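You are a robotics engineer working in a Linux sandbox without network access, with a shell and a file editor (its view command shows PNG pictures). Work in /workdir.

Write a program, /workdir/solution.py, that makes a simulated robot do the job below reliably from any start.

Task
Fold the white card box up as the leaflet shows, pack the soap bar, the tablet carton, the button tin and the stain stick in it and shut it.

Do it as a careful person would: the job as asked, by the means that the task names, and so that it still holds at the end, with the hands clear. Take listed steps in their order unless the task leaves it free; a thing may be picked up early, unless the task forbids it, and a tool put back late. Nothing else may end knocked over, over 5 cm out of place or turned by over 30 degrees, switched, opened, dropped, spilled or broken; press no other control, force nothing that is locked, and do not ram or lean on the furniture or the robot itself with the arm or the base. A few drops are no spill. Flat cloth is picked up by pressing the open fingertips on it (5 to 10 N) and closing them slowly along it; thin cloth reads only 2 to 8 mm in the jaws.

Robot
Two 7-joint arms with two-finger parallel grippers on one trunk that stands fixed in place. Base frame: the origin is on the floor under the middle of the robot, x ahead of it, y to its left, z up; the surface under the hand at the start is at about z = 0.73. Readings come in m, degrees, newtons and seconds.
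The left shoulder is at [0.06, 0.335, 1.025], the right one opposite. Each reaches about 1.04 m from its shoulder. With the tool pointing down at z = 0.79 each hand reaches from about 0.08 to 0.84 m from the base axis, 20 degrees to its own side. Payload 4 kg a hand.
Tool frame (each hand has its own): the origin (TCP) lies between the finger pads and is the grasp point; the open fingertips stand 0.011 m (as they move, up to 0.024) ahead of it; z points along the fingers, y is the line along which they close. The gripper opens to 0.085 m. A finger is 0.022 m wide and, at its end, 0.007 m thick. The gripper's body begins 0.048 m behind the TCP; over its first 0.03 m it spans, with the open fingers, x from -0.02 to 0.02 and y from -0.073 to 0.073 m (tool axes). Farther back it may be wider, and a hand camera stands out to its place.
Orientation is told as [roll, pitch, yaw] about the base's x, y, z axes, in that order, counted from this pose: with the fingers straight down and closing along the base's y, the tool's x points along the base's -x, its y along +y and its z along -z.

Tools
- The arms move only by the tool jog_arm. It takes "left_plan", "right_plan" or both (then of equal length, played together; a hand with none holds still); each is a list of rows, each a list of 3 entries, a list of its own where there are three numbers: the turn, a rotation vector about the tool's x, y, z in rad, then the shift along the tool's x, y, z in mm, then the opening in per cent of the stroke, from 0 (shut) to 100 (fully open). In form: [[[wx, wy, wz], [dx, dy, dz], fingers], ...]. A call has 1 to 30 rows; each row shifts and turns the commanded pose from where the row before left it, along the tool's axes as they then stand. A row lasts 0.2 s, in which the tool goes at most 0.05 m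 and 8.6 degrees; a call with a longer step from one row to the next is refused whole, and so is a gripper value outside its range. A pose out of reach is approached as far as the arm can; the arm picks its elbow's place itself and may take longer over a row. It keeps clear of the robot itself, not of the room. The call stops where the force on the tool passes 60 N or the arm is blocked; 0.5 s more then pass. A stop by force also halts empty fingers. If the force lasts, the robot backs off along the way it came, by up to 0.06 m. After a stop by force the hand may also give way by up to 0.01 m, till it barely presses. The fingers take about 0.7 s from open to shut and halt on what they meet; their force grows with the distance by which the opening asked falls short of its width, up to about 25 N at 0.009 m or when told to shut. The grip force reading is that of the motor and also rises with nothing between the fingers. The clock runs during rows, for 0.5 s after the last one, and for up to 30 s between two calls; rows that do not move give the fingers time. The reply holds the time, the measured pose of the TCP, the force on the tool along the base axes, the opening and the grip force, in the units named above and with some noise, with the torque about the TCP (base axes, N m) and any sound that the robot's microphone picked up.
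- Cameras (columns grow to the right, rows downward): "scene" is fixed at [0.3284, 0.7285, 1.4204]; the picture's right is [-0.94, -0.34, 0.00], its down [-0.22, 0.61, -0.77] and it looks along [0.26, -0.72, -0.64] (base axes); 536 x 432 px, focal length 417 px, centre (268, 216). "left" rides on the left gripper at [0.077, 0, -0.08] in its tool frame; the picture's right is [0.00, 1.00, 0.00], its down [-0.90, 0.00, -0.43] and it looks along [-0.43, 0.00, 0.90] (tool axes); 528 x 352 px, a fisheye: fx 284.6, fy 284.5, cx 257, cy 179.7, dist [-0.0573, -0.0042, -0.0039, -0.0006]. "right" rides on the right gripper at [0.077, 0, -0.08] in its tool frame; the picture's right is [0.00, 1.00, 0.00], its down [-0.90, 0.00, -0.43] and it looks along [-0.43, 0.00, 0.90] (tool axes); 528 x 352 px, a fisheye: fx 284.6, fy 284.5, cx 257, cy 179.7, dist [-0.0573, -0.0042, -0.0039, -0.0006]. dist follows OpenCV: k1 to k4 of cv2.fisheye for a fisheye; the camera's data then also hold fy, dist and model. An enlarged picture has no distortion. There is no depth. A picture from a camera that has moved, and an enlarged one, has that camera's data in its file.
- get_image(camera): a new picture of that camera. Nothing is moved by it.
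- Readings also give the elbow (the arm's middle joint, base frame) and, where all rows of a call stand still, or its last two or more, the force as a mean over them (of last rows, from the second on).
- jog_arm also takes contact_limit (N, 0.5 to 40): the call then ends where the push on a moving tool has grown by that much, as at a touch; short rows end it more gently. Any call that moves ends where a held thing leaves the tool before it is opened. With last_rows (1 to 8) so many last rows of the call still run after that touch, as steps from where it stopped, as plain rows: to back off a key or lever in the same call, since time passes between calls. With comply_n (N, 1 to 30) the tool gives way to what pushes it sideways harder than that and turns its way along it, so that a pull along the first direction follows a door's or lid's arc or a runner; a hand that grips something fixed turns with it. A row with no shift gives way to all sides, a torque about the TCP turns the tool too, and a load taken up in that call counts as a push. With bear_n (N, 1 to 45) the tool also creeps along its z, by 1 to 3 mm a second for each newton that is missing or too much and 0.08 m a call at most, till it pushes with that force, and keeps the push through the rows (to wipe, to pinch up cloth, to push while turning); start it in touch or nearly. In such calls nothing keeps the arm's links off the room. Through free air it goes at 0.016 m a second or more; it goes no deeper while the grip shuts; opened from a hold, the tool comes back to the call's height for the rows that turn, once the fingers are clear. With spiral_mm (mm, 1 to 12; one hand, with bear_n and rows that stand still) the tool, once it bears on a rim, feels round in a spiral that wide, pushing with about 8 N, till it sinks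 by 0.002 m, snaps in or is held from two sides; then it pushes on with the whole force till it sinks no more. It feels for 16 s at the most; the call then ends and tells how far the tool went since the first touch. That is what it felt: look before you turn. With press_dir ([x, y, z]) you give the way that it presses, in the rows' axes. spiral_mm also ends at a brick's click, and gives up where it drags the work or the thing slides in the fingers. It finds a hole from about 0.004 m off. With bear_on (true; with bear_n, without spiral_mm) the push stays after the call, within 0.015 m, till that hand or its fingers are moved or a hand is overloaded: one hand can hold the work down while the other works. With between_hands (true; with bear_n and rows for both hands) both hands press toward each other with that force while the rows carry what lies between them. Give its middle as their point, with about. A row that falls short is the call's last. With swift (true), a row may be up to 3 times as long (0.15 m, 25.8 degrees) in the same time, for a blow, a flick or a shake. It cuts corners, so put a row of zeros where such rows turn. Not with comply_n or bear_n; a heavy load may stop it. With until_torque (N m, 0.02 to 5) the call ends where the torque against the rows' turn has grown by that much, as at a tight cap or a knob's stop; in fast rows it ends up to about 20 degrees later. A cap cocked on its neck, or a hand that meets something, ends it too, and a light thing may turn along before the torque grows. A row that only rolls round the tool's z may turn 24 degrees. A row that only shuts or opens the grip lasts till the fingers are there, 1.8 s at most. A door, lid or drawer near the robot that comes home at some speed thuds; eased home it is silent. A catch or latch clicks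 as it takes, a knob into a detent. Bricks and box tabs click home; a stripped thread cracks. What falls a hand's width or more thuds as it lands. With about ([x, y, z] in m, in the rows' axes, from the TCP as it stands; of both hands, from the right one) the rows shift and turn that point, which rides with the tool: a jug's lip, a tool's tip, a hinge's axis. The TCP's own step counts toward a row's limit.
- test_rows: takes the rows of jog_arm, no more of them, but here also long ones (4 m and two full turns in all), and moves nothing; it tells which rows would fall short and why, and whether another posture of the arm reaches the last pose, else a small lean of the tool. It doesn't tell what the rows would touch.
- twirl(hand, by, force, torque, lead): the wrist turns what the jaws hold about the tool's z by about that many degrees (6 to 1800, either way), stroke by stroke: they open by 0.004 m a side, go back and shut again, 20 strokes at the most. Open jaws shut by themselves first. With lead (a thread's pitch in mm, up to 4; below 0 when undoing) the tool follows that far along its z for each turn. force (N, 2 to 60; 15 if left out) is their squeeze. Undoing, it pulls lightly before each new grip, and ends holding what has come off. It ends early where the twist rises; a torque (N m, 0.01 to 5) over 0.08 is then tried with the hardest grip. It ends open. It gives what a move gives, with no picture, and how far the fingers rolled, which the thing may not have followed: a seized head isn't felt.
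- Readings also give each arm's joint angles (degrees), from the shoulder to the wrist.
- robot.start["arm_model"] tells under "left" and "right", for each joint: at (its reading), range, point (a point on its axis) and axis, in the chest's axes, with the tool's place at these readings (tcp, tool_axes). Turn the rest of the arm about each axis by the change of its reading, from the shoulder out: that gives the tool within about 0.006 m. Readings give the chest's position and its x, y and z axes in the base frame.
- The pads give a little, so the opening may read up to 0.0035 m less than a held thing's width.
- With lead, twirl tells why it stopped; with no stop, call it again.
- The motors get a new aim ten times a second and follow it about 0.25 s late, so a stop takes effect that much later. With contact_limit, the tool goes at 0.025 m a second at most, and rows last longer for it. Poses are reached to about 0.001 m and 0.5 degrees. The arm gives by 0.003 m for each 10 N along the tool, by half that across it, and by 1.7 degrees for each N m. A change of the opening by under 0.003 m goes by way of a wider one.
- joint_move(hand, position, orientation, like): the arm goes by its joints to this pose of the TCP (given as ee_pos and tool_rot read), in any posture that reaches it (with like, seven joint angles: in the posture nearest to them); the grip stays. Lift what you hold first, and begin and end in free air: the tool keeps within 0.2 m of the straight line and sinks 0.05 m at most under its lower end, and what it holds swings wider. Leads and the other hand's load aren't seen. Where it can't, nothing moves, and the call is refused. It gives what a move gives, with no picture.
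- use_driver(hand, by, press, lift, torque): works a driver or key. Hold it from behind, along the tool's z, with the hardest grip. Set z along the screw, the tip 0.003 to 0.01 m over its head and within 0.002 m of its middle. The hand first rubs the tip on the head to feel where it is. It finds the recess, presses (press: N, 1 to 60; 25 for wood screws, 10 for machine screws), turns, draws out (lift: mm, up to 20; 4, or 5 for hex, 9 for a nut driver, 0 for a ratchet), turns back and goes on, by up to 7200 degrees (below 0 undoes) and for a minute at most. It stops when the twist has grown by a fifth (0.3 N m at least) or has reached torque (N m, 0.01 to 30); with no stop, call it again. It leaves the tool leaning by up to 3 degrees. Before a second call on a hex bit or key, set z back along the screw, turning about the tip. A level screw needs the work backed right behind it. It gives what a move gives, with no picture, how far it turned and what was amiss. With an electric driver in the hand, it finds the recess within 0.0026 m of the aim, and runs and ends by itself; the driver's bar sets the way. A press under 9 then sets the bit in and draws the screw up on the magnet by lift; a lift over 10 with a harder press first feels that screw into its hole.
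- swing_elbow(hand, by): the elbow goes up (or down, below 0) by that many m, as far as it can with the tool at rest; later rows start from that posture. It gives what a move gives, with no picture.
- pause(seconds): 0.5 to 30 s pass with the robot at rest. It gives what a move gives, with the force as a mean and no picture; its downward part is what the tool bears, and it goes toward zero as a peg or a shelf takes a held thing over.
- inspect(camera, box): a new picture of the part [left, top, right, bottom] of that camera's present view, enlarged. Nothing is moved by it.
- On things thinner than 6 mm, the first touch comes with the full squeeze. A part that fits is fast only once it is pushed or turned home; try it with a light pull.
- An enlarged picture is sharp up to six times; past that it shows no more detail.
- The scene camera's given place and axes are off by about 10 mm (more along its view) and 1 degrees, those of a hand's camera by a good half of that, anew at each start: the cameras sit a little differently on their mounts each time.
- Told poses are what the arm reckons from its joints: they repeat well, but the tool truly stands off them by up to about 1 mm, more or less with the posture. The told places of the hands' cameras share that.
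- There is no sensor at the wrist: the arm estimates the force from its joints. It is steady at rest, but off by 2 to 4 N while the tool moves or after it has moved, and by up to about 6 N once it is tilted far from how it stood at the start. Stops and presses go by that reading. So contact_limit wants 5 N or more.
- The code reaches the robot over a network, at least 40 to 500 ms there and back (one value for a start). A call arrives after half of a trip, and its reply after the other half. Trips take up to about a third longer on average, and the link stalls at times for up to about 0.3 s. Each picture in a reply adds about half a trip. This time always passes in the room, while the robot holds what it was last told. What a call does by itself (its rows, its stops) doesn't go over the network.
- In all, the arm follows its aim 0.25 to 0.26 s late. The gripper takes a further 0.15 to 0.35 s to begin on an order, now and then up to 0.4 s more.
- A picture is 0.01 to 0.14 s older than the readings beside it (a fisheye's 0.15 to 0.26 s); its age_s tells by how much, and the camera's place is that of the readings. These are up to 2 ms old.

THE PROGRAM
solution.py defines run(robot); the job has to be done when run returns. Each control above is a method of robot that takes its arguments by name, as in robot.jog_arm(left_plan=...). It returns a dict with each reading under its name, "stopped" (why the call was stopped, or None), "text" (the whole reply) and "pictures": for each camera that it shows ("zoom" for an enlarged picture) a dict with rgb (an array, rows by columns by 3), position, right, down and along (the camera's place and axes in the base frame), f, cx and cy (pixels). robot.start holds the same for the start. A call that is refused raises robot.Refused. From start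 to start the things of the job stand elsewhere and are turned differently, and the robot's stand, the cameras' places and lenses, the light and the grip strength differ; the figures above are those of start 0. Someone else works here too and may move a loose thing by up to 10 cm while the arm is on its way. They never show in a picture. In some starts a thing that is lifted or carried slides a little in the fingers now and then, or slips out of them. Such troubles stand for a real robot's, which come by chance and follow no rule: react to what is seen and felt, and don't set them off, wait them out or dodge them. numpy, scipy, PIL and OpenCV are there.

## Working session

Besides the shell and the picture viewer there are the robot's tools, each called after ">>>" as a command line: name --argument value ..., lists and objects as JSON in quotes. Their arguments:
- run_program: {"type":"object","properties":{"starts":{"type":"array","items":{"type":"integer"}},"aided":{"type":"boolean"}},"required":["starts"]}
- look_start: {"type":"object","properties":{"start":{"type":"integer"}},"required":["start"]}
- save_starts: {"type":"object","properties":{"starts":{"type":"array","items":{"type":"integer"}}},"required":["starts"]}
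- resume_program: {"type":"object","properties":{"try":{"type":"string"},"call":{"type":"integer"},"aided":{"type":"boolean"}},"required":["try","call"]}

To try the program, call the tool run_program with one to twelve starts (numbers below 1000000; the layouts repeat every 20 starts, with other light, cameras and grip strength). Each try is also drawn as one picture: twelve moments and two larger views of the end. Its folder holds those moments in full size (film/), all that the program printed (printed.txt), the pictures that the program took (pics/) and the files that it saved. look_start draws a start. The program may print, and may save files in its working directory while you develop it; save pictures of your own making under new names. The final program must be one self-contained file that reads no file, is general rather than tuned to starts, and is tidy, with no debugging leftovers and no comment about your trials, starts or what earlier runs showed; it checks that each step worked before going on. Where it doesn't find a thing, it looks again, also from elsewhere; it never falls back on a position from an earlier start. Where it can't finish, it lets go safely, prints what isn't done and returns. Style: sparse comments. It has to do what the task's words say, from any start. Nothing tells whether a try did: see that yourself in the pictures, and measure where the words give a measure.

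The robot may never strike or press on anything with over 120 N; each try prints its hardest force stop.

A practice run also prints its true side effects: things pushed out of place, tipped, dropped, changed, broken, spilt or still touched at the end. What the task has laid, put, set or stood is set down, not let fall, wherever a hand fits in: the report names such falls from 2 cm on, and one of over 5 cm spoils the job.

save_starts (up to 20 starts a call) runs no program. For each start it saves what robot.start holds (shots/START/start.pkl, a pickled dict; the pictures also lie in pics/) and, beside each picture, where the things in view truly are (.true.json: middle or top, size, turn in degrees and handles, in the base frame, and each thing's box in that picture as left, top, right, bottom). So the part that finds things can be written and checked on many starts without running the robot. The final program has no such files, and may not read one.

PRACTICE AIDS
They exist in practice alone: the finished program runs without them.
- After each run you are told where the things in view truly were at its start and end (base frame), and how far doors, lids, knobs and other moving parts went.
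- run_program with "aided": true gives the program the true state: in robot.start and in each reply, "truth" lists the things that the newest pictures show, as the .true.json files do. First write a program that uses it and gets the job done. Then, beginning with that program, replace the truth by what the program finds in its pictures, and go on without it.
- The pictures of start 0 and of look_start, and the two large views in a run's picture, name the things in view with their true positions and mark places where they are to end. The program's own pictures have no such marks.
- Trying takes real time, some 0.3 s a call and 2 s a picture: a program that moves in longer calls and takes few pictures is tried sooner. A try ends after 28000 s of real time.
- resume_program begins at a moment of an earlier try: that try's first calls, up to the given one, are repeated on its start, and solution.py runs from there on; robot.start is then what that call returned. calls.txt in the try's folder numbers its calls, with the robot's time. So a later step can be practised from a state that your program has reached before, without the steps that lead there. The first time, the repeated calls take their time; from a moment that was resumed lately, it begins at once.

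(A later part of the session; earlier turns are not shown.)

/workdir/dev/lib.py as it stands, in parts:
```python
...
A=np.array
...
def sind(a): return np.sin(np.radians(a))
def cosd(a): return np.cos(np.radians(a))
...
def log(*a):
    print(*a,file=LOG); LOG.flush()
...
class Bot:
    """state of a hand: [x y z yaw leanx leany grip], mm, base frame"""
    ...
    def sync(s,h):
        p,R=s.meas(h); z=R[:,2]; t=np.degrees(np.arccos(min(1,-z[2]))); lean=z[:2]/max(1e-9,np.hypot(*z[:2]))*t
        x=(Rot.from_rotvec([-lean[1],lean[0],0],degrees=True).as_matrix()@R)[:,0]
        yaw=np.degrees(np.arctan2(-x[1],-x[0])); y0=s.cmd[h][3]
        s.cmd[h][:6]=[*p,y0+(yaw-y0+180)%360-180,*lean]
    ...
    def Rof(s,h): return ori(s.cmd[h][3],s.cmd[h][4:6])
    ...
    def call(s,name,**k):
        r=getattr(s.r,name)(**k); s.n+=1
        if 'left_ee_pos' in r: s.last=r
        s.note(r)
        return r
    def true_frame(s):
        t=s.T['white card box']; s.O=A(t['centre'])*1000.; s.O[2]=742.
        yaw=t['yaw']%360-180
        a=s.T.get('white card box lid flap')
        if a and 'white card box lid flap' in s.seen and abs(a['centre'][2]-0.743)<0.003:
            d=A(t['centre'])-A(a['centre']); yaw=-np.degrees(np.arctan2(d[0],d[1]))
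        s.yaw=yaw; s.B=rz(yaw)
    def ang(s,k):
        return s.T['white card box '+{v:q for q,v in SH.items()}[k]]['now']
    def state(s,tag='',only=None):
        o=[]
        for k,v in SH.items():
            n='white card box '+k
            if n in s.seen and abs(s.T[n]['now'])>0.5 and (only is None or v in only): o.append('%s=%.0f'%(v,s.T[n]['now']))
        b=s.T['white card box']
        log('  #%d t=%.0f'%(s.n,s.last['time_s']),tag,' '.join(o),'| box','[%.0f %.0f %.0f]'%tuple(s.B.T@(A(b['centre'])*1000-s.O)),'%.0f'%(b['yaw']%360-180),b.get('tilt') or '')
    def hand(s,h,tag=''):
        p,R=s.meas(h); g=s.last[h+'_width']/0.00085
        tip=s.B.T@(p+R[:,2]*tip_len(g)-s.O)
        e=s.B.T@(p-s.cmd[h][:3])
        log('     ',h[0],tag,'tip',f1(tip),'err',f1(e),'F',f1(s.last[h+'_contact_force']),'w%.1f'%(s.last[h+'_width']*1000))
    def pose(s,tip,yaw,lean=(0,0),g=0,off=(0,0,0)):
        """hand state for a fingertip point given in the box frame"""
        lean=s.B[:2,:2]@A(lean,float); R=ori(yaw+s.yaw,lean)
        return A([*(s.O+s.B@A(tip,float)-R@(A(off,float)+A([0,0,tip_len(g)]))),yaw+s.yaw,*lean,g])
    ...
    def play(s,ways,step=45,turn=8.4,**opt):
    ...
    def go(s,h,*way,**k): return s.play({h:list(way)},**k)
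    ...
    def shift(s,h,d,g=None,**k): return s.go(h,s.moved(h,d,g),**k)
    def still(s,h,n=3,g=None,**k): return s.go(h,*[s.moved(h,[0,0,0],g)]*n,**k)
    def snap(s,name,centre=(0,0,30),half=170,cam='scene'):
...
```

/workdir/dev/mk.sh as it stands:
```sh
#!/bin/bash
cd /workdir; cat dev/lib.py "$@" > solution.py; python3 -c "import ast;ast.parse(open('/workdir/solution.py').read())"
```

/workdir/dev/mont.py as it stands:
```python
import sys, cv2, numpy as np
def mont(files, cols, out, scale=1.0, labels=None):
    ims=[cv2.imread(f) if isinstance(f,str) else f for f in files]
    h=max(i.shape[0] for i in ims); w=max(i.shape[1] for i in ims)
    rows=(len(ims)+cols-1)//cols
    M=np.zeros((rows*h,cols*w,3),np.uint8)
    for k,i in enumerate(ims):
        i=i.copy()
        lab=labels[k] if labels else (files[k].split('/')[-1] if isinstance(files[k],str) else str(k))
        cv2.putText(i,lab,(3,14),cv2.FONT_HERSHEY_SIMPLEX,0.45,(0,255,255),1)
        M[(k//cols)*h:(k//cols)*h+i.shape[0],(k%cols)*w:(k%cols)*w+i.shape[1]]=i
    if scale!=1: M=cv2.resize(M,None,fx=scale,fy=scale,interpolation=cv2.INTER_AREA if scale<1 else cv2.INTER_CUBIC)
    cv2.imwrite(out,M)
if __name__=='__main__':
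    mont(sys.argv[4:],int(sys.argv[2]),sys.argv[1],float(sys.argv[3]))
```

>>> run_program --starts '[5,9]' --aided true

```text
start 5: the program ran to its end; ended at 46 s after 29 calls; force stops 0; side effects: kit box is still touched; picture: runs/006_start5/film.png
truly, at the start (base frame, m): white card box middle [0.509, 0.088, 0.743], turned 176.0 degrees; soap bar middle [0.537, 0.39, 0.752], turned 155.0 degrees; white card box inside top [0.508, 0.087, 0.745], turned 176.0 degrees; tablet carton middle [0.655, 0.366, 0.752], turned -65.0 degrees; button tin middle [0.571, -0.37, 0.751], turned 153.0 degrees; stain stick middle [0.393, -0.324, 0.752], turned -88.0 degrees; white card box lid middle [0.495, -0.133, 0.743], turned to 0.0 degrees (shut 90.0, open 0.0); white card box lid flap middle [0.488, -0.236, 0.743], turned to 0.0 degrees (shut 90.0, open 0.0); white card box left lid wing middle [0.607, -0.143, 0.743], turned to 0.0 degrees (shut 90.0, open 0.0); white card box right lid wing middle [0.382, -0.129, 0.743], turned to 0.0 degrees (shut 90.0, open 0.0); white card box back wall middle [0.501, -0.025, 0.743], turned to -0.0 degrees (shut 90.0, open 0.0); white card box inner wall middle [0.519, 0.261, 0.743], turned to 0.0 degrees (shut 90.0, open 0.0); white card box wall top middle [0.517, 0.231, 0.743], turned to -0.0 degrees (shut 90.0, open 0.0); white card box left back ear middle [0.624, -0.032, 0.743], turned to 0.0 degrees (shut 90.0, open 0.0); white card box right front ear middle [0.393, 0.208, 0.743], turned to -0.0 degrees (shut 90.0, open 0.0); white card box front wall middle [0.516, 0.201, 0.743], turned to -0.0 degrees (shut 90.0, open 0.0)
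truly, at the end (base frame, m): white card box middle [0.511, 0.089, 0.743], turned 176.0 degrees; soap bar middle [0.537, 0.39, 0.752], turned 155.0 degrees; white card box inside top [0.511, 0.087, 0.745], turned 176.0 degrees; tablet carton middle [0.655, 0.366, 0.752], turned -65.0 degrees; button tin middle [0.571, -0.37, 0.751], turned 153.0 degrees; stain stick middle [0.393, -0.324, 0.752], turned -88.0 degrees; laundry kit board middle [0.499, 0.034, 0.736], turned -90.0 degrees; white card box back wall middle [0.503, -0.024, 0.743], turned to 0.0 degrees (shut 90.0, open 0.0); white card box right side middle [0.388, 0.098, 0.744], turned to 0.5 degrees (shut 90.0, open 0.0); white card box right front ear middle [0.397, 0.21, 0.744], turned to -0.0 degrees (shut 90.0, open 0.0); white card box front wall middle [0.519, 0.202, 0.743], turned to -0.0 degrees (shut 90.0, open 0.0); white card box left back ear middle [0.626, -0.032, 0.744], turned to 0.3 degrees (shut 90.0, open 0.0); white card box right back ear middle [0.381, -0.015, 0.744], turned to 0.0 degrees (shut 90.0, open 0.0); white card box left side middle [0.634, 0.08, 0.743], turned to 0.0 degrees (shut 90.0, open 0.0); white card box lid middle [0.495, -0.132, 0.743], turned to -0.0 degrees (shut 90.0, open 0.0); white card box wall top middle [0.521, 0.232, 0.743], turned to -0.0 degrees (shut 90.0, open 0.0)
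truly, parts that move: white card box lid turns from 90 (shut) to 0 (open) degrees: 0 at the start, 0 to 0 on the way, -0 at the end; white card box lid flap turns from 90 (shut) to 0 (open) degrees: 0 at the start, 0 to 0 on the way, 0 at the end; white card box left lid wing turns from 90 (shut) to 0 (open) degrees: 0 at the start, 0 to 0 on the way, 0 at the end; white card box right lid wing turns from 90 (shut) to 0 (open) degrees: 0 at the start, 0 to 0 on the way, 0 at the end; white card box back wall turns from 90 (shut) to 0 (open) degrees: -0 at the start, -0 to -0 on the way, 0 at the end; white card box inner wall turns from 90 (shut) to 0 (open) degrees: 0 at the start, 0 to 0 on the way, -0 at the end; white card box wall top turns from 90 (shut) to 0 (open) degrees: -0 at the start, -0 to -0 on the way, -0 at the end; white card box left back ear turns from 90 (shut) to 0 (open) degrees: 0 at the start, 0 to 0.3 on the way, 0.3 at the end

start 9: the program ran to its end; ended at 52 s after 29 calls; force stops 0; side effects: kit box is still touched; picture: runs/006_start9/film.png
truly, at the start (base frame, m): white card box middle [0.532, 0.109, 0.743], turned -180.0 degrees; soap bar middle [0.644, 0.363, 0.752], turned -27.0 degrees; white card box inside top [0.532, 0.107, 0.745], turned -180.0 degrees; tablet carton middle [0.429, 0.374, 0.752], turned -6.0 degrees; button tin middle [0.38, -0.304, 0.751], turned 72.0 degrees; stain stick middle [0.514, -0.411, 0.749], turned 21.0 degrees; white card box lid flap middle [0.534, -0.216, 0.743], turned to 0.0 degrees (shut 90.0, open 0.0); white card box lid middle [0.533, -0.113, 0.743], turned to 0.0 degrees (shut 90.0, open 0.0); white card box wall top middle [0.531, 0.252, 0.743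], turned to 0.0 degrees (shut 90.0, open 0.0); white card box front wall middle [0.532, 0.222, 0.743], turned to -0.0 degrees (shut 90.0, open 0.0); white card box inner wall middle [0.531, 0.281, 0.743], turned to 0.0 degrees (shut 90.0, open 0.0); white card box right lid wing middle [0.421, -0.117, 0.743], turned to 0.0 degrees (shut 90.0, open 0.0); white card box right front ear middle [0.409, 0.22, 0.743], turned to -0.0 degrees (shut 90.0, open 0.0); white card box left lid wing middle [0.646, -0.116, 0.743], turned to 0.0 degrees (shut 90.0, open 0.0); white card box back wall middle [0.533, -0.005, 0.743], turned to -0.0 degrees (shut 90.0, open 0.0); white card box right side middle [0.409, 0.108, 0.743], turned to 0.0 degrees (shut 90.0, open 0.0)
truly, at the end (base frame, m): white card box middle [0.534, 0.109, 0.743], turned 180.0 degrees; soap bar middle [0.644, 0.363, 0.752], turned -27.0 degrees; white card box inside top [0.534, 0.107, 0.745], turned 180.0 degrees; tablet carton middle [0.429, 0.374, 0.752], turned -6.0 degrees; button tin middle [0.38, -0.304, 0.751], turned 72.0 degrees; stain stick middle [0.514, -0.412, 0.749], turned 20.0 degrees; laundry kit board middle [0.533, 0.037, 0.736], turned -90.0 degrees; white card box back wall middle [0.534, -0.004, 0.743], turned to 0.0 degrees (shut 90.0, open 0.0); white card box right side middle [0.411, 0.109, 0.744], turned to 0.9 degrees (shut 90.0, open 0.0); white card box right front ear middle [0.412, 0.222, 0.744], turned to -0.0 degrees (shut 90.0, open 0.0); white card box left back ear middle [0.657, -0.004, 0.744], turned to 0.0 degrees (shut 90.0, open 0.0); white card box right back ear middle [0.411, -0.003, 0.744], turned to 0.0 degrees (shut 90.0, open 0.0); white card box front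 wall middle [0.535, 0.222, 0.743], turned to -0.0 degrees (shut 90.0, open 0.0); white card box left side middle [0.658, 0.109, 0.743], turned to 0.0 degrees (shut 90.0, open 0.0); white card box lid middle [0.534, -0.112, 0.743], turned to -0.0 degrees (shut 90.0, open 0.0); white card box wall top middle [0.535, 0.252, 0.743], turned to -0.0 degrees (shut 90.0, open 0.0)
truly, parts that move: white card box lid flap turns from 90 (shut) to 0 (open) degrees: 0 at the start, 0 to 0 on the way, 0 at the end; white card box lid turns from 90 (shut) to 0 (open) degrees: 0 at the start, 0 to 0 on the way, -0 at the end; white card box wall top turns from 90 (shut) to 0 (open) degrees: 0 at the start, 0 to 0 on the way, -0 at the end; white card box front wall turns from 90 (shut) to 0 (open) degrees: -0 at the start, -0 to -0 on the way, -0 at the end; white card box inner wall turns from 90 (shut) to 0 (open) degrees: 0 at the start, 0 to 0 on the way, -0 at the end; white card box right lid wing turns from 90 (shut) to 0 (open) degrees: 0 at the start, 0 to 0 on the way, 0 at the end; white card box right front ear turns from 90 (shut) to 0 (open) degrees: -0 at the start, -0 to -0 on the way, -0 at the end; white card box left lid wing turns from 90 (shut) to 0 (open) degrees: 0 at the start, 0 to 0 on the way, 0 at the end
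```

```bash
cd /workdir; cat > dev/last.sh <<'E'
#!/bin/bash
cd /workdir; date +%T; n=$(ls runs | sort -V | tail -1 | cut -d_ -f1); for d in runs/${n}_*; do echo $d; cat $d/log.txt; grep -A8 Traceback $d/printed.txt; done
fs=$(ls runs/${n}_*/s[0-9]*.png 2>/dev/null); [ -n "$fs" ] && python3 dev/mont.py v/a.png ${1:-3} ${2:-1} $fs
E
dev/last.sh
```

```text
12:20:33
runs/006_start5
  #0 t=0 start  | box [0 0 1] -4 
[-4.25000000e+01  9.43689571e-15  0.00000000e+00]
      r  tip [0.9 -67.9 3.4] err [0.8 0.1 4.4] F [0.2 -2.1 8.1] w0.0
      l  tip [-113.6 45.0 5.0] err [0.1 -0.0 0.7] F [-0.1 -0.8 1.1] w85.3
      l  tip [-107.5 45.2 4.9] err [0.2 0.2 0.3] F [-0.5 -1.4 -0.6] w85.3
  #5 t=11   | box [0 0 1] -4 
      l  tip [-107.0 44.9 4.7] err [-1.3 -0.1 0.1] F [-1.8 -0.3 0.4] w85.3
  #6 t=12   | box [0 0 1] -4 
      l  tip [-106.0 45.6 4.9] err [-2.2 0.6 0.3] F [-3.5 -0.5 -0.7] w85.3
  #7 t=13   | box [1 1 1] -4 
      l  tip [-104.8 45.8 7.2] err [-1.6 0.8 -1.4] F [-2.9 -0.7 -2.4] w85.3
  #8 t=14  sN=2 | box [2 1 1] -4 
      l  tip [-101.6 45.0 13.2] err [0.0 -0.0 -0.4] F [-1.1 -1.1 -0.8] w85.3
  #9 t=15   | box [2 1 1] -4 
      l  tip [-98.7 45.6 18.8] err [-0.0 0.6 0.2] F [-1.9 -0.4 -1.2] w85.3
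  #10 t=16   | box [2 1 1] -4 
      l  tip [-88.4 44.8 24.8] err [0.2 -0.2 0.2] F [-1.8 -1.3 -1.7] w85.3
  #11 t=17   | box [2 1 1] -4 
      l  tip [-74.0 45.0 29.6] err [-0.3 -0.0 -0.0] F [0.5 -0.7 -0.6] w85.3
  #12 t=19   | box [2 1 1] -4 
      l  tip [-66.7 45.0 35.1] err [-0.2 0.0 0.2] F [0.2 -1.2 -1.9] w85.3
  #13 t=19 at 70  | box [2 1 1] -4 
  #14 t=20 released  | box [2 1 1] -4 
  #15 t=22   | box [2 1 1] -4 
      l  tip [-56.2 45.6 36.8] err [-0.5 0.6 -0.5] F [-1.3 -1.7 -1.4] w85.3
  #16 t=24 at 90  | box [2 1 1] -4 
  #17 t=25 released  | box [2 1 1] -4 
  #18 t=26   | box [2 1 1] -4 
      l  tip [-45.0 45.1 36.1] err [-0.3 0.1 0.2] F [0.7 0.9 -0.9] w85.3
  #19 t=28 at 110  | box [2 1 1] -4 
  #20 t=29 released  | box [2 1 1] -4 
  #21 t=31   | box [2 1 1] -4 
      l  tip [-35.4 45.4 31.4] err [-0.6 0.4 0.6] F [-2.1 -0.7 -1.6] w85.3
  #22 t=33 at 130  | box [2 1 1] -4 
  #23 t=33 up  | box [2 1 1] -4 
  #24 t=34 released  | box [2 1 1] -4 
  #25 t=36   | box [2 1 1] -4 
      l  tip [-26.8 45.6 22.3] err [0.4 0.6 -0.3] F [0.1 0.2 -1.1] w85.3
  #26 t=38 at 150  | box [2 1 1] -4 
  #27 t=39 released  | box [2 1 1] -4 
  #28 t=41   | box [2 1 1] -4 
  #29 t=46   | box [2 1 1] -4 
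      r  tip [2.1 -67.3 3.6] err [2.0 0.7 4.6] F [2.7 -1.4 8.0] w0.0
runs/006_start9
  #0 t=0 start  | box [0 0 1] 0 
[-4.25000000e+01  9.43689571e-15  0.00000000e+00]
      r  tip [0.2 -68.4 3.4] err [0.2 -0.4 4.4] F [-3.2 -0.7 6.6] w0.0
      l  tip [-114.1 45.7 7.5] err [-0.1 0.7 1.0] F [-1.3 0.4 4.1] w85.2
      l  tip [-109.0 45.1 7.3] err [-1.0 0.1 0.5] F [-1.9 -1.4 4.7] w85.2
  #5 t=12   | box [0 0 1] 0 
      l  tip [-107.2 45.1 7.2] err [-1.2 0.1 0.4] F [-2.5 -0.5 5.3] w85.2
  #6 t=13   | box [0 0 1] 0 
      l  tip [-106.1 45.0 7.2] err [-2.1 -0.0 0.4] F [-3.3 -0.3 5.4] w85.2
  #7 t=14   | box [0 0 1] 0 
      l  tip [-104.3 46.0 10.0] err [-0.8 1.0 -0.8] F [-3.0 0.8 0.3] w85.2
  #8 t=15  sN=2 | box [2 -0 1] 0 
      l  tip [-101.4 44.8 15.8] err [0.5 -0.2 0.0] F [-0.3 -0.4 0.3] w85.2
  #9 t=16  sN=1 | box [3 -0 1] 0 
      l  tip [-99.0 45.6 20.4] err [-0.1 0.6 -0.4] F [-0.3 0.5 0.8] w85.2
  #10 t=18  sN=1 | box [3 -0 1] 0 
      l  tip [-88.6 45.2 26.3] err [0.3 0.2 -0.5] F [0.6 0.1 1.1] w85.2
  #11 t=19  sN=1 | box [3 -0 1] 0 
      l  tip [-73.6 45.3 31.8] err [0.3 0.3 0.0] F [-0.1 0.3 0.7] w85.2
  #12 t=21  sN=1 | box [3 -0 1] 0 
      l  tip [-67.0 45.0 37.0] err [-0.3 0.0 -0.1] F [-0.2 1.3 -0.1] w85.2
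  #13 t=22 at 70 sN=1 | box [3 -0 1] 0 
  #14 t=23 released sN=1 | box [3 -0 1] 0 
  #15 t=25  sN=1 | box [3 -0 1] 0 
      l  tip [-56.0 45.9 39.3] err [-0.0 0.9 -0.2] F [-1.9 -0.4 0.7] w85.2
  #16 t=26 at 90 sN=1 | box [3 -0 1] 0 
  #17 t=28 released sN=1 | box [3 -0 1] 0 
  #18 t=30  sN=1 | box [3 -0 1] 0 
      l  tip [-44.8 45.9 36.7] err [0.1 0.9 -1.4] F [0.7 0.5 0.7] w85.2
  #19 t=32 at 110 sN=1 | box [3 -0 1] 0 
  #20 t=33 released sN=1 | box [3 -0 1] 0 
  #21 t=35  sN=1 | box [3 -0 1] 0 
      l  tip [-34.9 45.8 32.2] err [0.2 0.8 -0.8] F [-1.3 0.1 0.7] w85.2
  #22 t=37 at 130 sN=1 | box [3 -0 1] 0 
  #23 t=37 up sN=1 | box [3 -0 1] 0 
  #24 t=39 released sN=1 | box [2 -0 1] 0 
  #25 t=40  sN=1 | box [2 -0 1] 0 
      l  tip [-27.9 45.9 23.9] err [-0.5 0.9 -0.9] F [-1.0 -1.1 -0.4] w85.2
  #26 t=43 at 150 sN=1 | box [2 -0 1] 0 
  #27 t=44 released sN=1 | box [2 -0 1] 0 
  #28 t=46  sN=1 | box [2 -0 1] 0 
  #29 t=52  sN=1 | box [2 -0 1] 0 
      r  tip [1.7 -67.7 3.5] err [1.6 0.2 4.5] F [-1.0 -0.7 5.3] w0.0
```

```bash
cd /workdir; cat > dev/e3.py <<'E'
def run(robot):
    b=Bot(robot); b.true_frame(); b.state('start')
    key=round(b.O[1])
    tilt={88:5,39:12}.get(key,10)
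    P=lambda x,z,t=tilt: b.pose([x,35,z],270,(t,-5),100,(0,-42.5,0))
    H=lambda z: b.pose([-30,-35,z],-180,(0,25),0)
    b.play({'right':[H(100),H(3)],'left':[P(-156,100),P(-156,5)]})
    b.still('right',6,bear_n=30,bear_on=True,press_dir=(b.Rof('right').T@A([0,0,-1.])).tolist()); b.hand('right')
    b.go('left',P(-156,0.5)); b.hand('left')
    if key==88:
        b.go('left',P(-143,0.5),step=4); b.hand('left'); b.state()
        for d in([0,0,3],[0,0,3],[0.5,0,3],[1,0,3],[1,0,3],[3,0,4]):
            b.shift('left',d,step=3); b.hand('left'); b.state()
    else:
        pd=(b.Rof('left').T@b.B@A([1.,0,0])).tolist()
        b.go('left',P(-149,0.5),step=4); b.hand('left'); b.state()
        b.still('left',4,bear_n=9,press_dir=pd); b.hand('left'); b.state()
        b.still('left',1); b.hand('left'); b.state()
        b.shift('left',[0,0,15],step=2.5,bear_n=9,press_dir=pd); b.hand('left'); b.state()
        b.sync('left')
    if b.ang('sN')<5: return
    for th in(40,70,90,110,130,150):
        r=32
        pt=lambda a: (-96.5-r*cosd(a)-1.5*sind(a),1.5+r*sind(a)-1.5*cosd(a))
        b.go('left',P(*pt(th)),step=15); b.hand('left'); b.state('at %d'%th)
        if th==40: continue
        if th==130: b.snap('up',half=200)
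        b.go('left',P(-130,20),step=25); b.state('released')
    b.call('pause',seconds=4); b.state()
    b.hand('right')
E
dev/mk.sh dev/e3.py
```

```text
(no output)
```

>>> run_program --starts '[5,9]' --aided true

```text
start 5: the program ran to its end; ended at 18 s after 11 calls; force stops 0; side effects: kit box is still touched; picture: runs/007_start5/film.png
truly, at the start (base frame, m): white card box middle [0.509, 0.088, 0.743], turned 176.0 degrees; soap bar middle [0.537, 0.39, 0.752], turned 155.0 degrees; white card box inside top [0.508, 0.087, 0.745], turned 176.0 degrees; tablet carton middle [0.655, 0.366, 0.752], turned -65.0 degrees; button tin middle [0.571, -0.37, 0.751], turned 153.0 degrees; stain stick middle [0.393, -0.324, 0.752], turned -88.0 degrees; white card box lid middle [0.495, -0.133, 0.743], turned to 0.0 degrees (shut 90.0, open 0.0); white card box lid flap middle [0.488, -0.236, 0.743], turned to 0.0 degrees (shut 90.0, open 0.0); white card box left lid wing middle [0.607, -0.143, 0.743], turned to 0.0 degrees (shut 90.0, open 0.0); white card box right lid wing middle [0.382, -0.129, 0.743], turned to 0.0 degrees (shut 90.0, open 0.0); white card box back wall middle [0.501, -0.025, 0.743], turned to -0.0 degrees (shut 90.0, open 0.0); white card box inner wall middle [0.519, 0.261, 0.743], turned to 0.0 degrees (shut 90.0, open 0.0); white card box wall top middle [0.517, 0.231, 0.743], turned to -0.0 degrees (shut 90.0, open 0.0); white card box left back ear middle [0.624, -0.032, 0.743], turned to 0.0 degrees (shut 90.0, open 0.0); white card box right front ear middle [0.393, 0.208, 0.743], turned to -0.0 degrees (shut 90.0, open 0.0); white card box front wall middle [0.516, 0.201, 0.743], turned to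 -0.0 degrees (shut 90.0, open 0.0)
truly, at the end (base frame, m): white card box middle [0.511, 0.09, 0.743], turned 176.0 degrees; soap bar middle [0.537, 0.39, 0.752], turned 155.0 degrees; white card box inside top [0.511, 0.088, 0.745], turned 176.0 degrees; tablet carton middle [0.656, 0.366, 0.752], turned -65.0 degrees; button tin middle [0.571, -0.37, 0.751], turned 153.0 degrees; stain stick middle [0.393, -0.324, 0.752], turned -88.0 degrees; laundry kit board middle [0.499, 0.034, 0.736], turned -90.0 degrees; white card box right side middle [0.388, 0.098, 0.743], turned to 0.1 degrees (shut 90.0, open 0.0); white card box back wall middle [0.503, -0.023, 0.743], turned to 0.1 degrees (shut 90.0, open 0.0); white card box right front ear middle [0.396, 0.21, 0.744], turned to 0.0 degrees (shut 90.0, open 0.0); white card box right back ear middle [0.381, -0.014, 0.744], turned to 0.4 degrees (shut 90.0, open 0.0); white card box front wall middle [0.519, 0.203, 0.744], turned to 0.0 degrees (shut 90.0, open 0.0); white card box wall top middle [0.521, 0.232, 0.744], turned to -0.0 degrees (shut 90.0, open 0.0); white card box left side middle [0.634, 0.081, 0.743], turned to 0.0 degrees (shut 90.0, open 0.0); white card box left back ear middle [0.626, -0.031, 0.743], turned to 0.1 degrees (shut 90.0, open 0.0); white card box inner wall middle [0.523, 0.262, 0.744], turned to -0.0 degrees (shut 90.0, open 0.0)
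truly, parts that move: white card box lid turns from 90 (shut) to 0 (open) degrees: 0 at the start, 0 to 0 on the way, -0 at the end; white card box lid flap turns from 90 (shut) to 0 (open) degrees: 0 at the start, 0 to 0 on the way, 0 at the end; white card box left lid wing turns from 90 (shut) to 0 (open) degrees: 0 at the start, 0 to 0 on the way, 0 at the end; white card box right lid wing turns from 90 (shut) to 0 (open) degrees: 0 at the start, 0 to 0 on the way, 0 at the end; white card box back wall turns from 90 (shut) to 0 (open) degrees: -0 at the start, -0 to 0.1 on the way, 0.1 at the end; white card box inner wall turns from 90 (shut) to 0 (open) degrees: 0 at the start, 0 to 0 on the way, -0 at the end; white card box wall top turns from 90 (shut) to 0 (open) degrees: -0 at the start, -0 to -0 on the way, -0 at the end; white card box left back ear turns from 90 (shut) to 0 (open) degrees: 0 at the start, 0 to 0.1 on the way, 0.1 at the end

start 9: the program ran to its end; ended at 18 s after 8 calls; force stops 0; side effects: kit box is still touched; picture: runs/007_start9/film.png
truly, at the start (base frame, m): white card box middle [0.532, 0.109, 0.743], turned -180.0 degrees; soap bar middle [0.644, 0.363, 0.752], turned -27.0 degrees; white card box inside top [0.532, 0.107, 0.745], turned -180.0 degrees; tablet carton middle [0.429, 0.374, 0.752], turned -6.0 degrees; button tin middle [0.38, -0.304, 0.751], turned 72.0 degrees; stain stick middle [0.514, -0.411, 0.749], turned 21.0 degrees; white card box lid flap middle [0.534, -0.216, 0.743], turned to 0.0 degrees (shut 90.0, open 0.0); white card box lid middle [0.533, -0.113, 0.743], turned to 0.0 degrees (shut 90.0, open 0.0); white card box wall top middle [0.531, 0.252, 0.743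], turned to 0.0 degrees (shut 90.0, open 0.0); white card box front wall middle [0.532, 0.222, 0.743], turned to -0.0 degrees (shut 90.0, open 0.0); white card box inner wall middle [0.531, 0.281, 0.743], turned to 0.0 degrees (shut 90.0, open 0.0); white card box right lid wing middle [0.421, -0.117, 0.743], turned to 0.0 degrees (shut 90.0, open 0.0); white card box right front ear middle [0.409, 0.22, 0.743], turned to -0.0 degrees (shut 90.0, open 0.0); white card box left lid wing middle [0.646, -0.116, 0.743], turned to 0.0 degrees (shut 90.0, open 0.0); white card box back wall middle [0.533, -0.005, 0.743], turned to -0.0 degrees (shut 90.0, open 0.0); white card box right side middle [0.409, 0.108, 0.743], turned to 0.0 degrees (shut 90.0, open 0.0)
truly, at the end (base frame, m): white card box middle [0.535, 0.109, 0.743], turned 180.0 degrees; soap bar middle [0.644, 0.364, 0.752], turned -27.0 degrees; white card box inside top [0.535, 0.108, 0.745], turned 180.0 degrees; tablet carton middle [0.429, 0.374, 0.752], turned -6.0 degrees; button tin middle [0.38, -0.304, 0.751], turned 72.0 degrees; stain stick middle [0.514, -0.411, 0.749], turned 21.0 degrees; laundry kit board middle [0.533, 0.037, 0.736], turned -90.0 degrees; white card box right side middle [0.412, 0.109, 0.743], turned to 0.1 degrees (shut 90.0, open 0.0); white card box back wall middle [0.535, -0.004, 0.743], turned to 0.1 degrees (shut 90.0, open 0.0); white card box right front ear middle [0.412, 0.222, 0.744], turned to 0.0 degrees (shut 90.0, open 0.0); white card box right back ear middle [0.412, -0.003, 0.744], turned to 0.2 degrees (shut 90.0, open 0.0); white card box front wall middle [0.535, 0.223, 0.744], turned to 0.0 degrees (shut 90.0, open 0.0); white card box wall top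 middle [0.535, 0.252, 0.744], turned to -0.0 degrees (shut 90.0, open 0.0); white card box left side middle [0.658, 0.109, 0.743], turned to 0.0 degrees (shut 90.0, open 0.0); white card box left back ear middle [0.658, -0.003, 0.743], turned to 0.1 degrees (shut 90.0, open 0.0); white card box inner wall middle [0.535, 0.282, 0.744], turned to -0.0 degrees (shut 90.0, open 0.0)
truly, parts that move: white card box lid flap turns from 90 (shut) to 0 (open) degrees: 0 at the start, 0 to 0 on the way, 0 at the end; white card box lid turns from 90 (shut) to 0 (open) degrees: 0 at the start, -0.1 to 0 on the way, -0.1 at the end; white card box wall top turns from 90 (shut) to 0 (open) degrees: 0 at the start, 0 to 0 on the way, -0 at the end; white card box front wall turns from 90 (shut) to 0 (open) degrees: -0 at the start, -0 to -0 on the way, 0 at the end; white card box inner wall turns from 90 (shut) to 0 (open) degrees: 0 at the start, 0 to 0 on the way, -0 at the end; white card box right lid wing turns from 90 (shut) to 0 (open) degrees: 0 at the start, 0 to 0 on the way, 0 at the end; white card box right front ear turns from 90 (shut) to 0 (open) degrees: -0 at the start, -0 to -0 on the way, 0 at the end; white card box left lid wing turns from 90 (shut) to 0 (open) degrees: 0 at the start, 0 to 0 on the way, 0 at the end
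```

```bash
cd /workdir; dev/last.sh
```

```text
12:23:37
runs/007_start5
  #0 t=0 start  | box [0 0 1] -4 
      r  tip [-29.4 -34.7 3.1] err [0.4 0.0 -0.1] F [-4.9 -8.9 30.0] w0.0
      l  tip [-114.6 35.7 5.9] err [-0.9 0.6 1.6] F [-1.5 -0.9 1.6] w85.3
      l  tip [-106.3 35.1 5.5] err [-5.5 -0.1 1.0] F [-6.7 0.5 1.9] w85.7
  #5 t=12   | box [-0 1 1] -4 
      l  tip [-105.9 35.7 5.8] err [-5.2 0.5 -1.7] F [-6.0 0.6 -1.5] w85.7
  #6 t=13   | box [1 1 1] -4 
      l  tip [-105.4 35.9 8.6] err [-4.7 0.8 -1.7] F [-5.2 -0.2 -2.8] w85.3
  #7 t=14  sN=3 | box [1 1 1] -4 
      l  tip [-104.7 36.3 11.0] err [-4.5 1.1 -2.3] F [-5.8 0.7 -3.5] w85.3
  #8 t=15  sN=6 | box [2 1 1] -4 
      l  tip [-104.2 36.4 14.1] err [-5.0 1.3 -2.2] F [-6.4 0.1 -4.0] w85.3
  #9 t=16  sN=9 | box [2 1 1] -4 
      l  tip [-99.0 35.5 18.8] err [-0.8 0.4 -0.5] F [-1.3 -1.1 -1.9] w85.3
  #10 t=17   | box [2 2 1] -4 
      l  tip [-96.3 35.5 23.3] err [-1.1 0.4 0.0] F [-0.3 -0.9 -2.6] w85.3
  #11 t=18   | box [2 2 1] -4 
runs/007_start9
  #0 t=0 start  | box [0 0 1] 0 
      r  tip [-29.2 -35.1 3.0] err [0.6 -0.4 -0.2] F [-9.7 -6.3 31.2] w0.0
      l  tip [-114.3 35.5 10.1] err [-0.1 0.1 1.9] F [-1.3 1.0 5.8] w85.6
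      l  tip [-110.1 35.3 9.7] err [-2.8 -0.1 1.5] F [-4.5 0.7 7.3] w85.6
  #5 t=13   | box [1 -0 1] 0 
      l  tip [-105.9 35.1 9.5] err [1.4 -0.2 1.4] F [-6.1 0.2 6.5] w85.6
  #6 t=15   | box [1 -0 1] 0 
      l  tip [-105.8 35.1 9.5] err [1.5 -0.2 1.4] F [-5.9 0.2 6.3] w85.6
  #7 t=16   | box [1 -0 1] 0 
      l  tip [-96.7 35.3 22.8] err [10.5 -0.1 -0.2] F [-0.6 0.9 -0.1] w85.2
  #8 t=18   | box [3 -0 1] 0 
```

```bash
cd /workdir; cat > dev/e3.py <<'E'
def run(robot):
    b=Bot(robot); b.true_frame(); b.state('start')
    key=round(b.O[1])
    H=lambda z: b.pose([-30,-40,z],-180,(0,25),0)
    down=lambda n,f: b.still('right',n,bear_n=f,bear_on=True,press_dir=(b.Rof('right').T@A([0,0,-1.])).tolist())
    pt=lambda a,r: (-96.5-r*cosd(a)-1.5*sind(a),1.5+r*sind(a)-1.5*cosd(a))
    if key==88:
        Q=lambda x,z,t: b.pose([x,35,z],270,(t,-5),0,(0,0,0))
        H0=lambda z: b.pose([0,-60,z],-180,(0,0),0)
        b.play({'right':[H0(100),H0(3)],'left':[Q(-200,120,30)]})
        b.shift('right',[0,0,-4]); b.hand('right')
        b.shift('right',[-32,0,0],step=8); b.hand('right'); b.state()
        b.shift('right',[0,0,15]); b.state(); b.true_frame()
        b.play({'right':[H(10),H(3)],'left':[Q(-170,20,35),Q(-166,-6,35)]})
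        down(5,25); b.hand('right'); b.hand('left')
        b.go('left',Q(-150,-6,35),step=8); b.hand('left'); b.state()
        for z in(0,5,10):
            b.go('left',Q(-148+z*0.5,z,35),step=8); b.hand('left'); b.state()
        P=lambda x,z: Q(x-6,z-3,35)
    else:
        P0=lambda x,z,t=0: b.pose([x,35,z],270,(t,0),100,(0,-42.5,0))
        P=lambda x,z: P0(x,z,10)
        b.play({'right':[H(100),H(3)],'left':[P0(-156,100,3),P0(-156,5,3)]})
        down(6,42); b.hand('right')
        b.go('left',P0(-156,0,3)); b.hand('left')
        b.go('left',P0(-137,0.5,3),step=4); b.hand('left'); b.state()
        for a in(6,12,18,26,34,45):
            x,z=pt(a,54); b.go('left',P0(x+14,z+2.5,3),step=3); b.hand('left'); b.state()
            if a>6 and b.ang('sN')<3: return
        b.shift('left',[-25,0,0]); b.state('released')
    if b.ang('sN')<5: return
    for th in(45,70,90,110,130,150):
        b.go('left',P(*pt(th,34)),step=15); b.hand('left'); b.state('at %d'%th)
        if th==130: b.snap('up',half=200)
        b.go('left',P(*pt(th-45,40)),step=25); b.state('released')
    b.call('pause',seconds=4); b.state()
    b.hand('right')
E
dev/mk.sh dev/e3.py
```

```text
(no output)
```

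>>> run_program --starts '[5,9]' --aided true

```text
start 5: the program ran to its end; ended at 19 s after 11 calls; force stops 0; side effects: kit box is still touched; picture: runs/008_start5/film.png
truly, at the start (base frame, m): white card box middle [0.509, 0.088, 0.743], turned 176.0 degrees; soap bar middle [0.537, 0.39, 0.752], turned 155.0 degrees; white card box inside top [0.508, 0.087, 0.745], turned 176.0 degrees; tablet carton middle [0.655, 0.366, 0.752], turned -65.0 degrees; button tin middle [0.571, -0.37, 0.751], turned 153.0 degrees; stain stick middle [0.393, -0.324, 0.752], turned -88.0 degrees; white card box lid middle [0.495, -0.133, 0.743], turned to 0.0 degrees (shut 90.0, open 0.0); white card box lid flap middle [0.488, -0.236, 0.743], turned to 0.0 degrees (shut 90.0, open 0.0); white card box left lid wing middle [0.607, -0.143, 0.743], turned to 0.0 degrees (shut 90.0, open 0.0); white card box right lid wing middle [0.382, -0.129, 0.743], turned to 0.0 degrees (shut 90.0, open 0.0); white card box back wall middle [0.501, -0.025, 0.743], turned to -0.0 degrees (shut 90.0, open 0.0); white card box inner wall middle [0.519, 0.261, 0.743], turned to 0.0 degrees (shut 90.0, open 0.0); white card box wall top middle [0.517, 0.231, 0.743], turned to -0.0 degrees (shut 90.0, open 0.0); white card box left back ear middle [0.624, -0.032, 0.743], turned to 0.0 degrees (shut 90.0, open 0.0); white card box right front ear middle [0.393, 0.208, 0.743], turned to -0.0 degrees (shut 90.0, open 0.0); white card box front wall middle [0.516, 0.201, 0.743], turned to -0.0 degrees (shut 90.0, open 0.0)
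truly, at the end (base frame, m): white card box middle [0.49, 0.09, 0.743], turned 176.0 degrees; soap bar middle [0.537, 0.39, 0.752], turned 155.0 degrees; white card box inside top [0.49, 0.089, 0.745], turned 176.0 degrees; tablet carton middle [0.655, 0.366, 0.752], turned -65.0 degrees; button tin middle [0.571, -0.37, 0.751], turned 153.0 degrees; stain stick middle [0.393, -0.324, 0.752], turned -88.0 degrees; laundry kit board middle [0.499, 0.034, 0.736], turned -90.0 degrees; white card box back wall middle [0.483, -0.023, 0.743], turned to 0.1 degrees (shut 90.0, open 0.0); white card box right back ear middle [0.36, -0.014, 0.743], turned to 0.1 degrees (shut 90.0, open 0.0); white card box right side middle [0.367, 0.099, 0.743], turned to 0.1 degrees (shut 90.0, open 0.0); white card box left back ear middle [0.606, -0.03, 0.744], turned to 0.1 degrees (shut 90.0, open 0.0); white card box left side middle [0.613, 0.082, 0.744], turned to 0.1 degrees (shut 90.0, open 0.0); white card box lid middle [0.476, -0.13, 0.743], turned to -0.1 degrees (shut 90.0, open 0.0); white card box front wall middle [0.498, 0.204, 0.744], turned to 0.0 degrees (shut 90.0, open 0.0); white card box right front ear middle [0.375, 0.211, 0.744], turned to -0.0 degrees (shut 90.0, open 0.0); white card box right lid wing middle [0.363, -0.126, 0.744], turned to 0.0 degrees (shut 90.0, open 0.0)
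truly, parts that move: white card box lid turns from 90 (shut) to 0 (open) degrees: 0 at the start, -0.1 to 0 on the way, -0.1 at the end; white card box lid flap turns from 90 (shut) to 0 (open) degrees: 0 at the start, 0 to 0 on the way, 0 at the end; white card box left lid wing turns from 90 (shut) to 0 (open) degrees: 0 at the start, 0 to 0 on the way, -0 at the end; white card box right lid wing turns from 90 (shut) to 0 (open) degrees: 0 at the start, 0 to 0 on the way, 0 at the end; white card box back wall turns from 90 (shut) to 0 (open) degrees: -0 at the start, -0 to 0.1 on the way, 0.1 at the end; white card box inner wall turns from 90 (shut) to 0 (open) degrees: 0 at the start, 0 to 0 on the way, 0 at the end; white card box wall top turns from 90 (shut) to 0 (open) degrees: -0 at the start, -0 to -0 on the way, -0 at the end; white card box left back ear turns from 90 (shut) to 0 (open) degrees: 0 at the start, 0 to 0.1 on the way, 0.1 at the end

start 9: the program ran to its end; ended at 17 s after 8 calls; force stops 0; side effects: kit box is still touched; picture: runs/008_start9/film.png
truly, at the start (base frame, m): white card box middle [0.532, 0.109, 0.743], turned -180.0 degrees; soap bar middle [0.644, 0.363, 0.752], turned -27.0 degrees; white card box inside top [0.532, 0.107, 0.745], turned -180.0 degrees; tablet carton middle [0.429, 0.374, 0.752], turned -6.0 degrees; button tin middle [0.38, -0.304, 0.751], turned 72.0 degrees; stain stick middle [0.514, -0.411, 0.749], turned 21.0 degrees; white card box lid flap middle [0.534, -0.216, 0.743], turned to 0.0 degrees (shut 90.0, open 0.0); white card box lid middle [0.533, -0.113, 0.743], turned to 0.0 degrees (shut 90.0, open 0.0); white card box wall top middle [0.531, 0.252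, 0.743], turned to 0.0 degrees (shut 90.0, open 0.0); white card box front wall middle [0.532, 0.222, 0.743], turned to -0.0 degrees (shut 90.0, open 0.0); white card box inner wall middle [0.531, 0.281, 0.743], turned to 0.0 degrees (shut 90.0, open 0.0); white card box right lid wing middle [0.421, -0.117, 0.743], turned to 0.0 degrees (shut 90.0, open 0.0); white card box right front ear middle [0.409, 0.22, 0.743], turned to -0.0 degrees (shut 90.0, open 0.0); white card box left lid wing middle [0.646, -0.116, 0.743], turned to 0.0 degrees (shut 90.0, open 0.0); white card box back wall middle [0.533, -0.005, 0.743], turned to -0.0 degrees (shut 90.0, open 0.0); white card box right side middle [0.409, 0.108, 0.743], turned to 0.0 degrees (shut 90.0, open 0.0)
truly, at the end (base frame, m): white card box middle [0.537, 0.111, 0.743], turned 180.0 degrees; soap bar middle [0.644, 0.364, 0.752], turned -27.0 degrees; white card box inside top [0.537, 0.109, 0.745], turned 180.0 degrees; tablet carton middle [0.429, 0.374, 0.752], turned -6.0 degrees; button tin middle [0.38, -0.304, 0.751], turned 72.0 degrees; stain stick middle [0.514, -0.411, 0.749], turned 21.0 degrees; laundry kit board middle [0.533, 0.037, 0.736], turned -90.0 degrees; white card box right side middle [0.414, 0.111, 0.743], turned to 0.1 degrees (shut 90.0, open 0.0); white card box back wall middle [0.536, -0.003, 0.743], turned to 0.2 degrees (shut 90.0, open 0.0); white card box right front ear middle [0.414, 0.224, 0.744], turned to 0.0 degrees (shut 90.0, open 0.0); white card box right back ear middle [0.413, -0.001, 0.744], turned to 0.8 degrees (shut 90.0, open 0.0); white card box front wall middle [0.537, 0.224, 0.744], turned to 0.1 degrees (shut 90.0, open 0.0); white card box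 wall top middle [0.537, 0.254, 0.744], turned to -0.0 degrees (shut 90.0, open 0.0); white card box left side middle [0.66, 0.11, 0.743], turned to 0.1 degrees (shut 90.0, open 0.0); white card box left back ear middle [0.659, -0.002, 0.744], turned to 0.3 degrees (shut 90.0, open 0.0); white card box inner wall middle [0.538, 0.283, 0.744], turned to -0.0 degrees (shut 90.0, open 0.0)
truly, parts that move: white card box lid flap turns from 90 (shut) to 0 (open) degrees: 0 at the start, 0 to 0 on the way, 0 at the end; white card box lid turns from 90 (shut) to 0 (open) degrees: 0 at the start, -0.2 to 0 on the way, -0.2 at the end; white card box wall top turns from 90 (shut) to 0 (open) degrees: 0 at the start, 0 to 0 on the way, -0 at the end; white card box front wall turns from 90 (shut) to 0 (open) degrees: -0 at the start, -0 to 0.1 on the way, 0.1 at the end; white card box inner wall turns from 90 (shut) to 0 (open) degrees: 0 at the start, 0 to 0 on the way, -0 at the end; white card box right lid wing turns from 90 (shut) to 0 (open) degrees: 0 at the start, 0 to 0 on the way, 0 at the end; white card box right front ear turns from 90 (shut) to 0 (open) degrees: -0 at the start, -0 to -0 on the way, 0 at the end; white card box left lid wing turns from 90 (shut) to 0 (open) degrees: 0 at the start, 0 to 0 on the way, 0 at the end
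```

```bash
cd /workdir; dev/last.sh
```

```text
12:26:42
runs/008_start5
  #0 t=0 start  | box [0 0 1] -4 
   !! None ['left hand out of reach, approached as far as the arm can: row 3 (row 3: joint 4, 7 at its end (1 is at the shoulder); short by 0.003 m and 2.0 degrees)']
      r  tip [0.1 -59.5 2.6] err [0.0 0.0 3.9] F [-1.2 -3.0 8.4] w0.0
      r  tip [-28.1 -59.5 2.8] err [3.6 -0.0 4.1] F [4.7 -1.3 5.3] w0.0
  #4 t=12   | box [-19 1 1] -4 
  #5 t=13   | box [-19 1 1] -4 
   !! None ['left hand out of reach, approached as far as the arm can: row 1 (row 1: joint 4, 7 at its end (1 is at the shoulder); short by 0.029 m and 6.0 degrees)']
      r  tip [-18.2 -53.3 2.6] err [0.4 0.1 -8.9] F [-4.8 -6.9 25.6] w0.0
      l  tip [-168.4 47.6 136.6] err [-0.4 -0.0 0.2] F [-0.9 -1.9 -0.9] w0.0
   !! None ['left hand out of reach, approached as far as the arm can: row 1 (row 1: joint 4, 7 at its end (1 is at the shoulder); short by 0.007 m and 1.0 degrees)']
      l  tip [-167.4 47.1 135.5] err [0.0 0.0 0.0] F [-1.5 -1.9 -0.6] w0.0
  #8 t=16   | box [0 0 1] -4 
   !! None ['left hand out of reach, approached as far as the arm can: row 1 (row 1: joint 4, 7 at its end (1 is at the shoulder); short by 0.007 m and 1.0 degrees)']
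      l  tip [-167.4 46.9 134.8] err [0.0 0.0 0.0] F [-1.8 -2.1 -1.4] w0.0
  #9 t=17   | box [0 0 1] -4 
   !! None ['left hand out of reach, approached as far as the arm can: row 1 (row 1: joint 4, 7 at its end (1 is at the shoulder); short by 0.007 m and 1.0 degrees)']
      l  tip [-166.5 46.0 133.5] err [0.0 0.0 0.0] F [-0.9 -1.8 -2.1] w0.0
  #10 t=18   | box [0 0 1] -4 
   !! None ['left hand out of reach, approached as far as the arm can: row 1 (row 1: joint 4, 7 at its end (1 is at the shoulder); short by 0.007 m and 1.0 degrees)']
      l  tip [-166.1 46.1 132.1] err [0.0 0.0 0.0] F [-0.4 -2.1 -0.9] w0.0
  #11 t=19   | box [0 0 1] -4 
runs/008_start9
  #0 t=0 start  | box [0 0 1] 0 
      r  tip [-29.3 -39.9 2.9] err [0.7 -0.2 -0.3] F [-11.7 -10.7 43.0] w0.0
      l  tip [-113.9 34.8 3.5] err [-0.3 -0.2 1.0] F [0.0 1.2 3.5] w85.6
      l  tip [-102.8 35.6 2.8] err [-8.0 0.5 -0.2] F [-11.4 2.6 4.4] w85.6
  #5 t=14  ebN=1 | box [3 1 1] 0 
      l  tip [-101.4 36.2 7.7] err [-7.3 1.1 -2.9] F [-9.6 2.4 -1.1] w85.6
  #6 t=15  sN=5 ebN=1 | box [4 1 1] 0 
      l  tip [-100.1 36.3 13.6] err [-6.8 1.2 -2.4] F [-8.1 2.5 -2.9] w85.2
  #7 t=16  sN=11 ebN=1 | box [5 1 1] 0 
      l  tip [-92.1 34.2 21.6] err [-0.2 -0.8 0.1] F [-0.6 -0.6 0.5] w85.2
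  #8 t=17  ebN=1 | box [5 2 1] 0 
```

```bash
cd /workdir; cat > dev/e3.py <<'E'
def run(robot):
    b=Bot(robot); b.true_frame(); b.state('start')
    key=round(b.O[1])
    H=lambda z: b.pose([0,-60,z],-180,(0,20),0)
    down=lambda n,f: b.still('right',n,bear_n=f,bear_on=True,press_dir=(b.Rof('right').T@A([0,0,-1.])).tolist())
    pt=lambda a,r: (-96.5-r*cosd(a)-1.5*sind(a),1.5+r*sind(a)-1.5*cosd(a))
    if key==92: P=lambda x,z,t=12: b.pose([x,35,z],180,(t,-5),0,(11,0,0))
    else: P=lambda x,z,t=12: b.pose([x,35,z],270,(t,-5),100,(0,-42.5,0))
    b.play({'right':[H(100),H(3)],'left':[P(-185,60)]})
    b.shift('right',[0,0,-9]); b.hand('right')
    b.shift('right',[-33,0,0],step=8); b.shift('right',[4,0,-4]); b.hand('right'); b.state()
    b.true_frame()
    b.go('left',P(-157,10),P(-157,-9)); b.hand('left')
    for a,dx in((0,3),(8,4),(16,4),(25,4),(35,4)):
        x,z=pt(a,54); b.go('left',P(x+dx+2,z-9),step=5); b.hand('left'); b.state()
    b.go('left',P(-160,10)); b.state('released')
    if b.ang('sN')<5: return
    for th in(45,70,90,110,130,150):
        b.go('left',P(*pt(th,38)),step=15); b.hand('left'); b.state('at %d'%th)
        if th==130: b.snap('up',half=200)
        b.go('left',P(*pt(max(0,th-60),48)),step=25); b.hand('left'); b.state('released')
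    b.call('pause',seconds=2); b.state()
    b.call('pause',seconds=6); b.state()
    b.hand('right')
E
dev/mk.sh dev/e3.py
```

```text
(no output)
```

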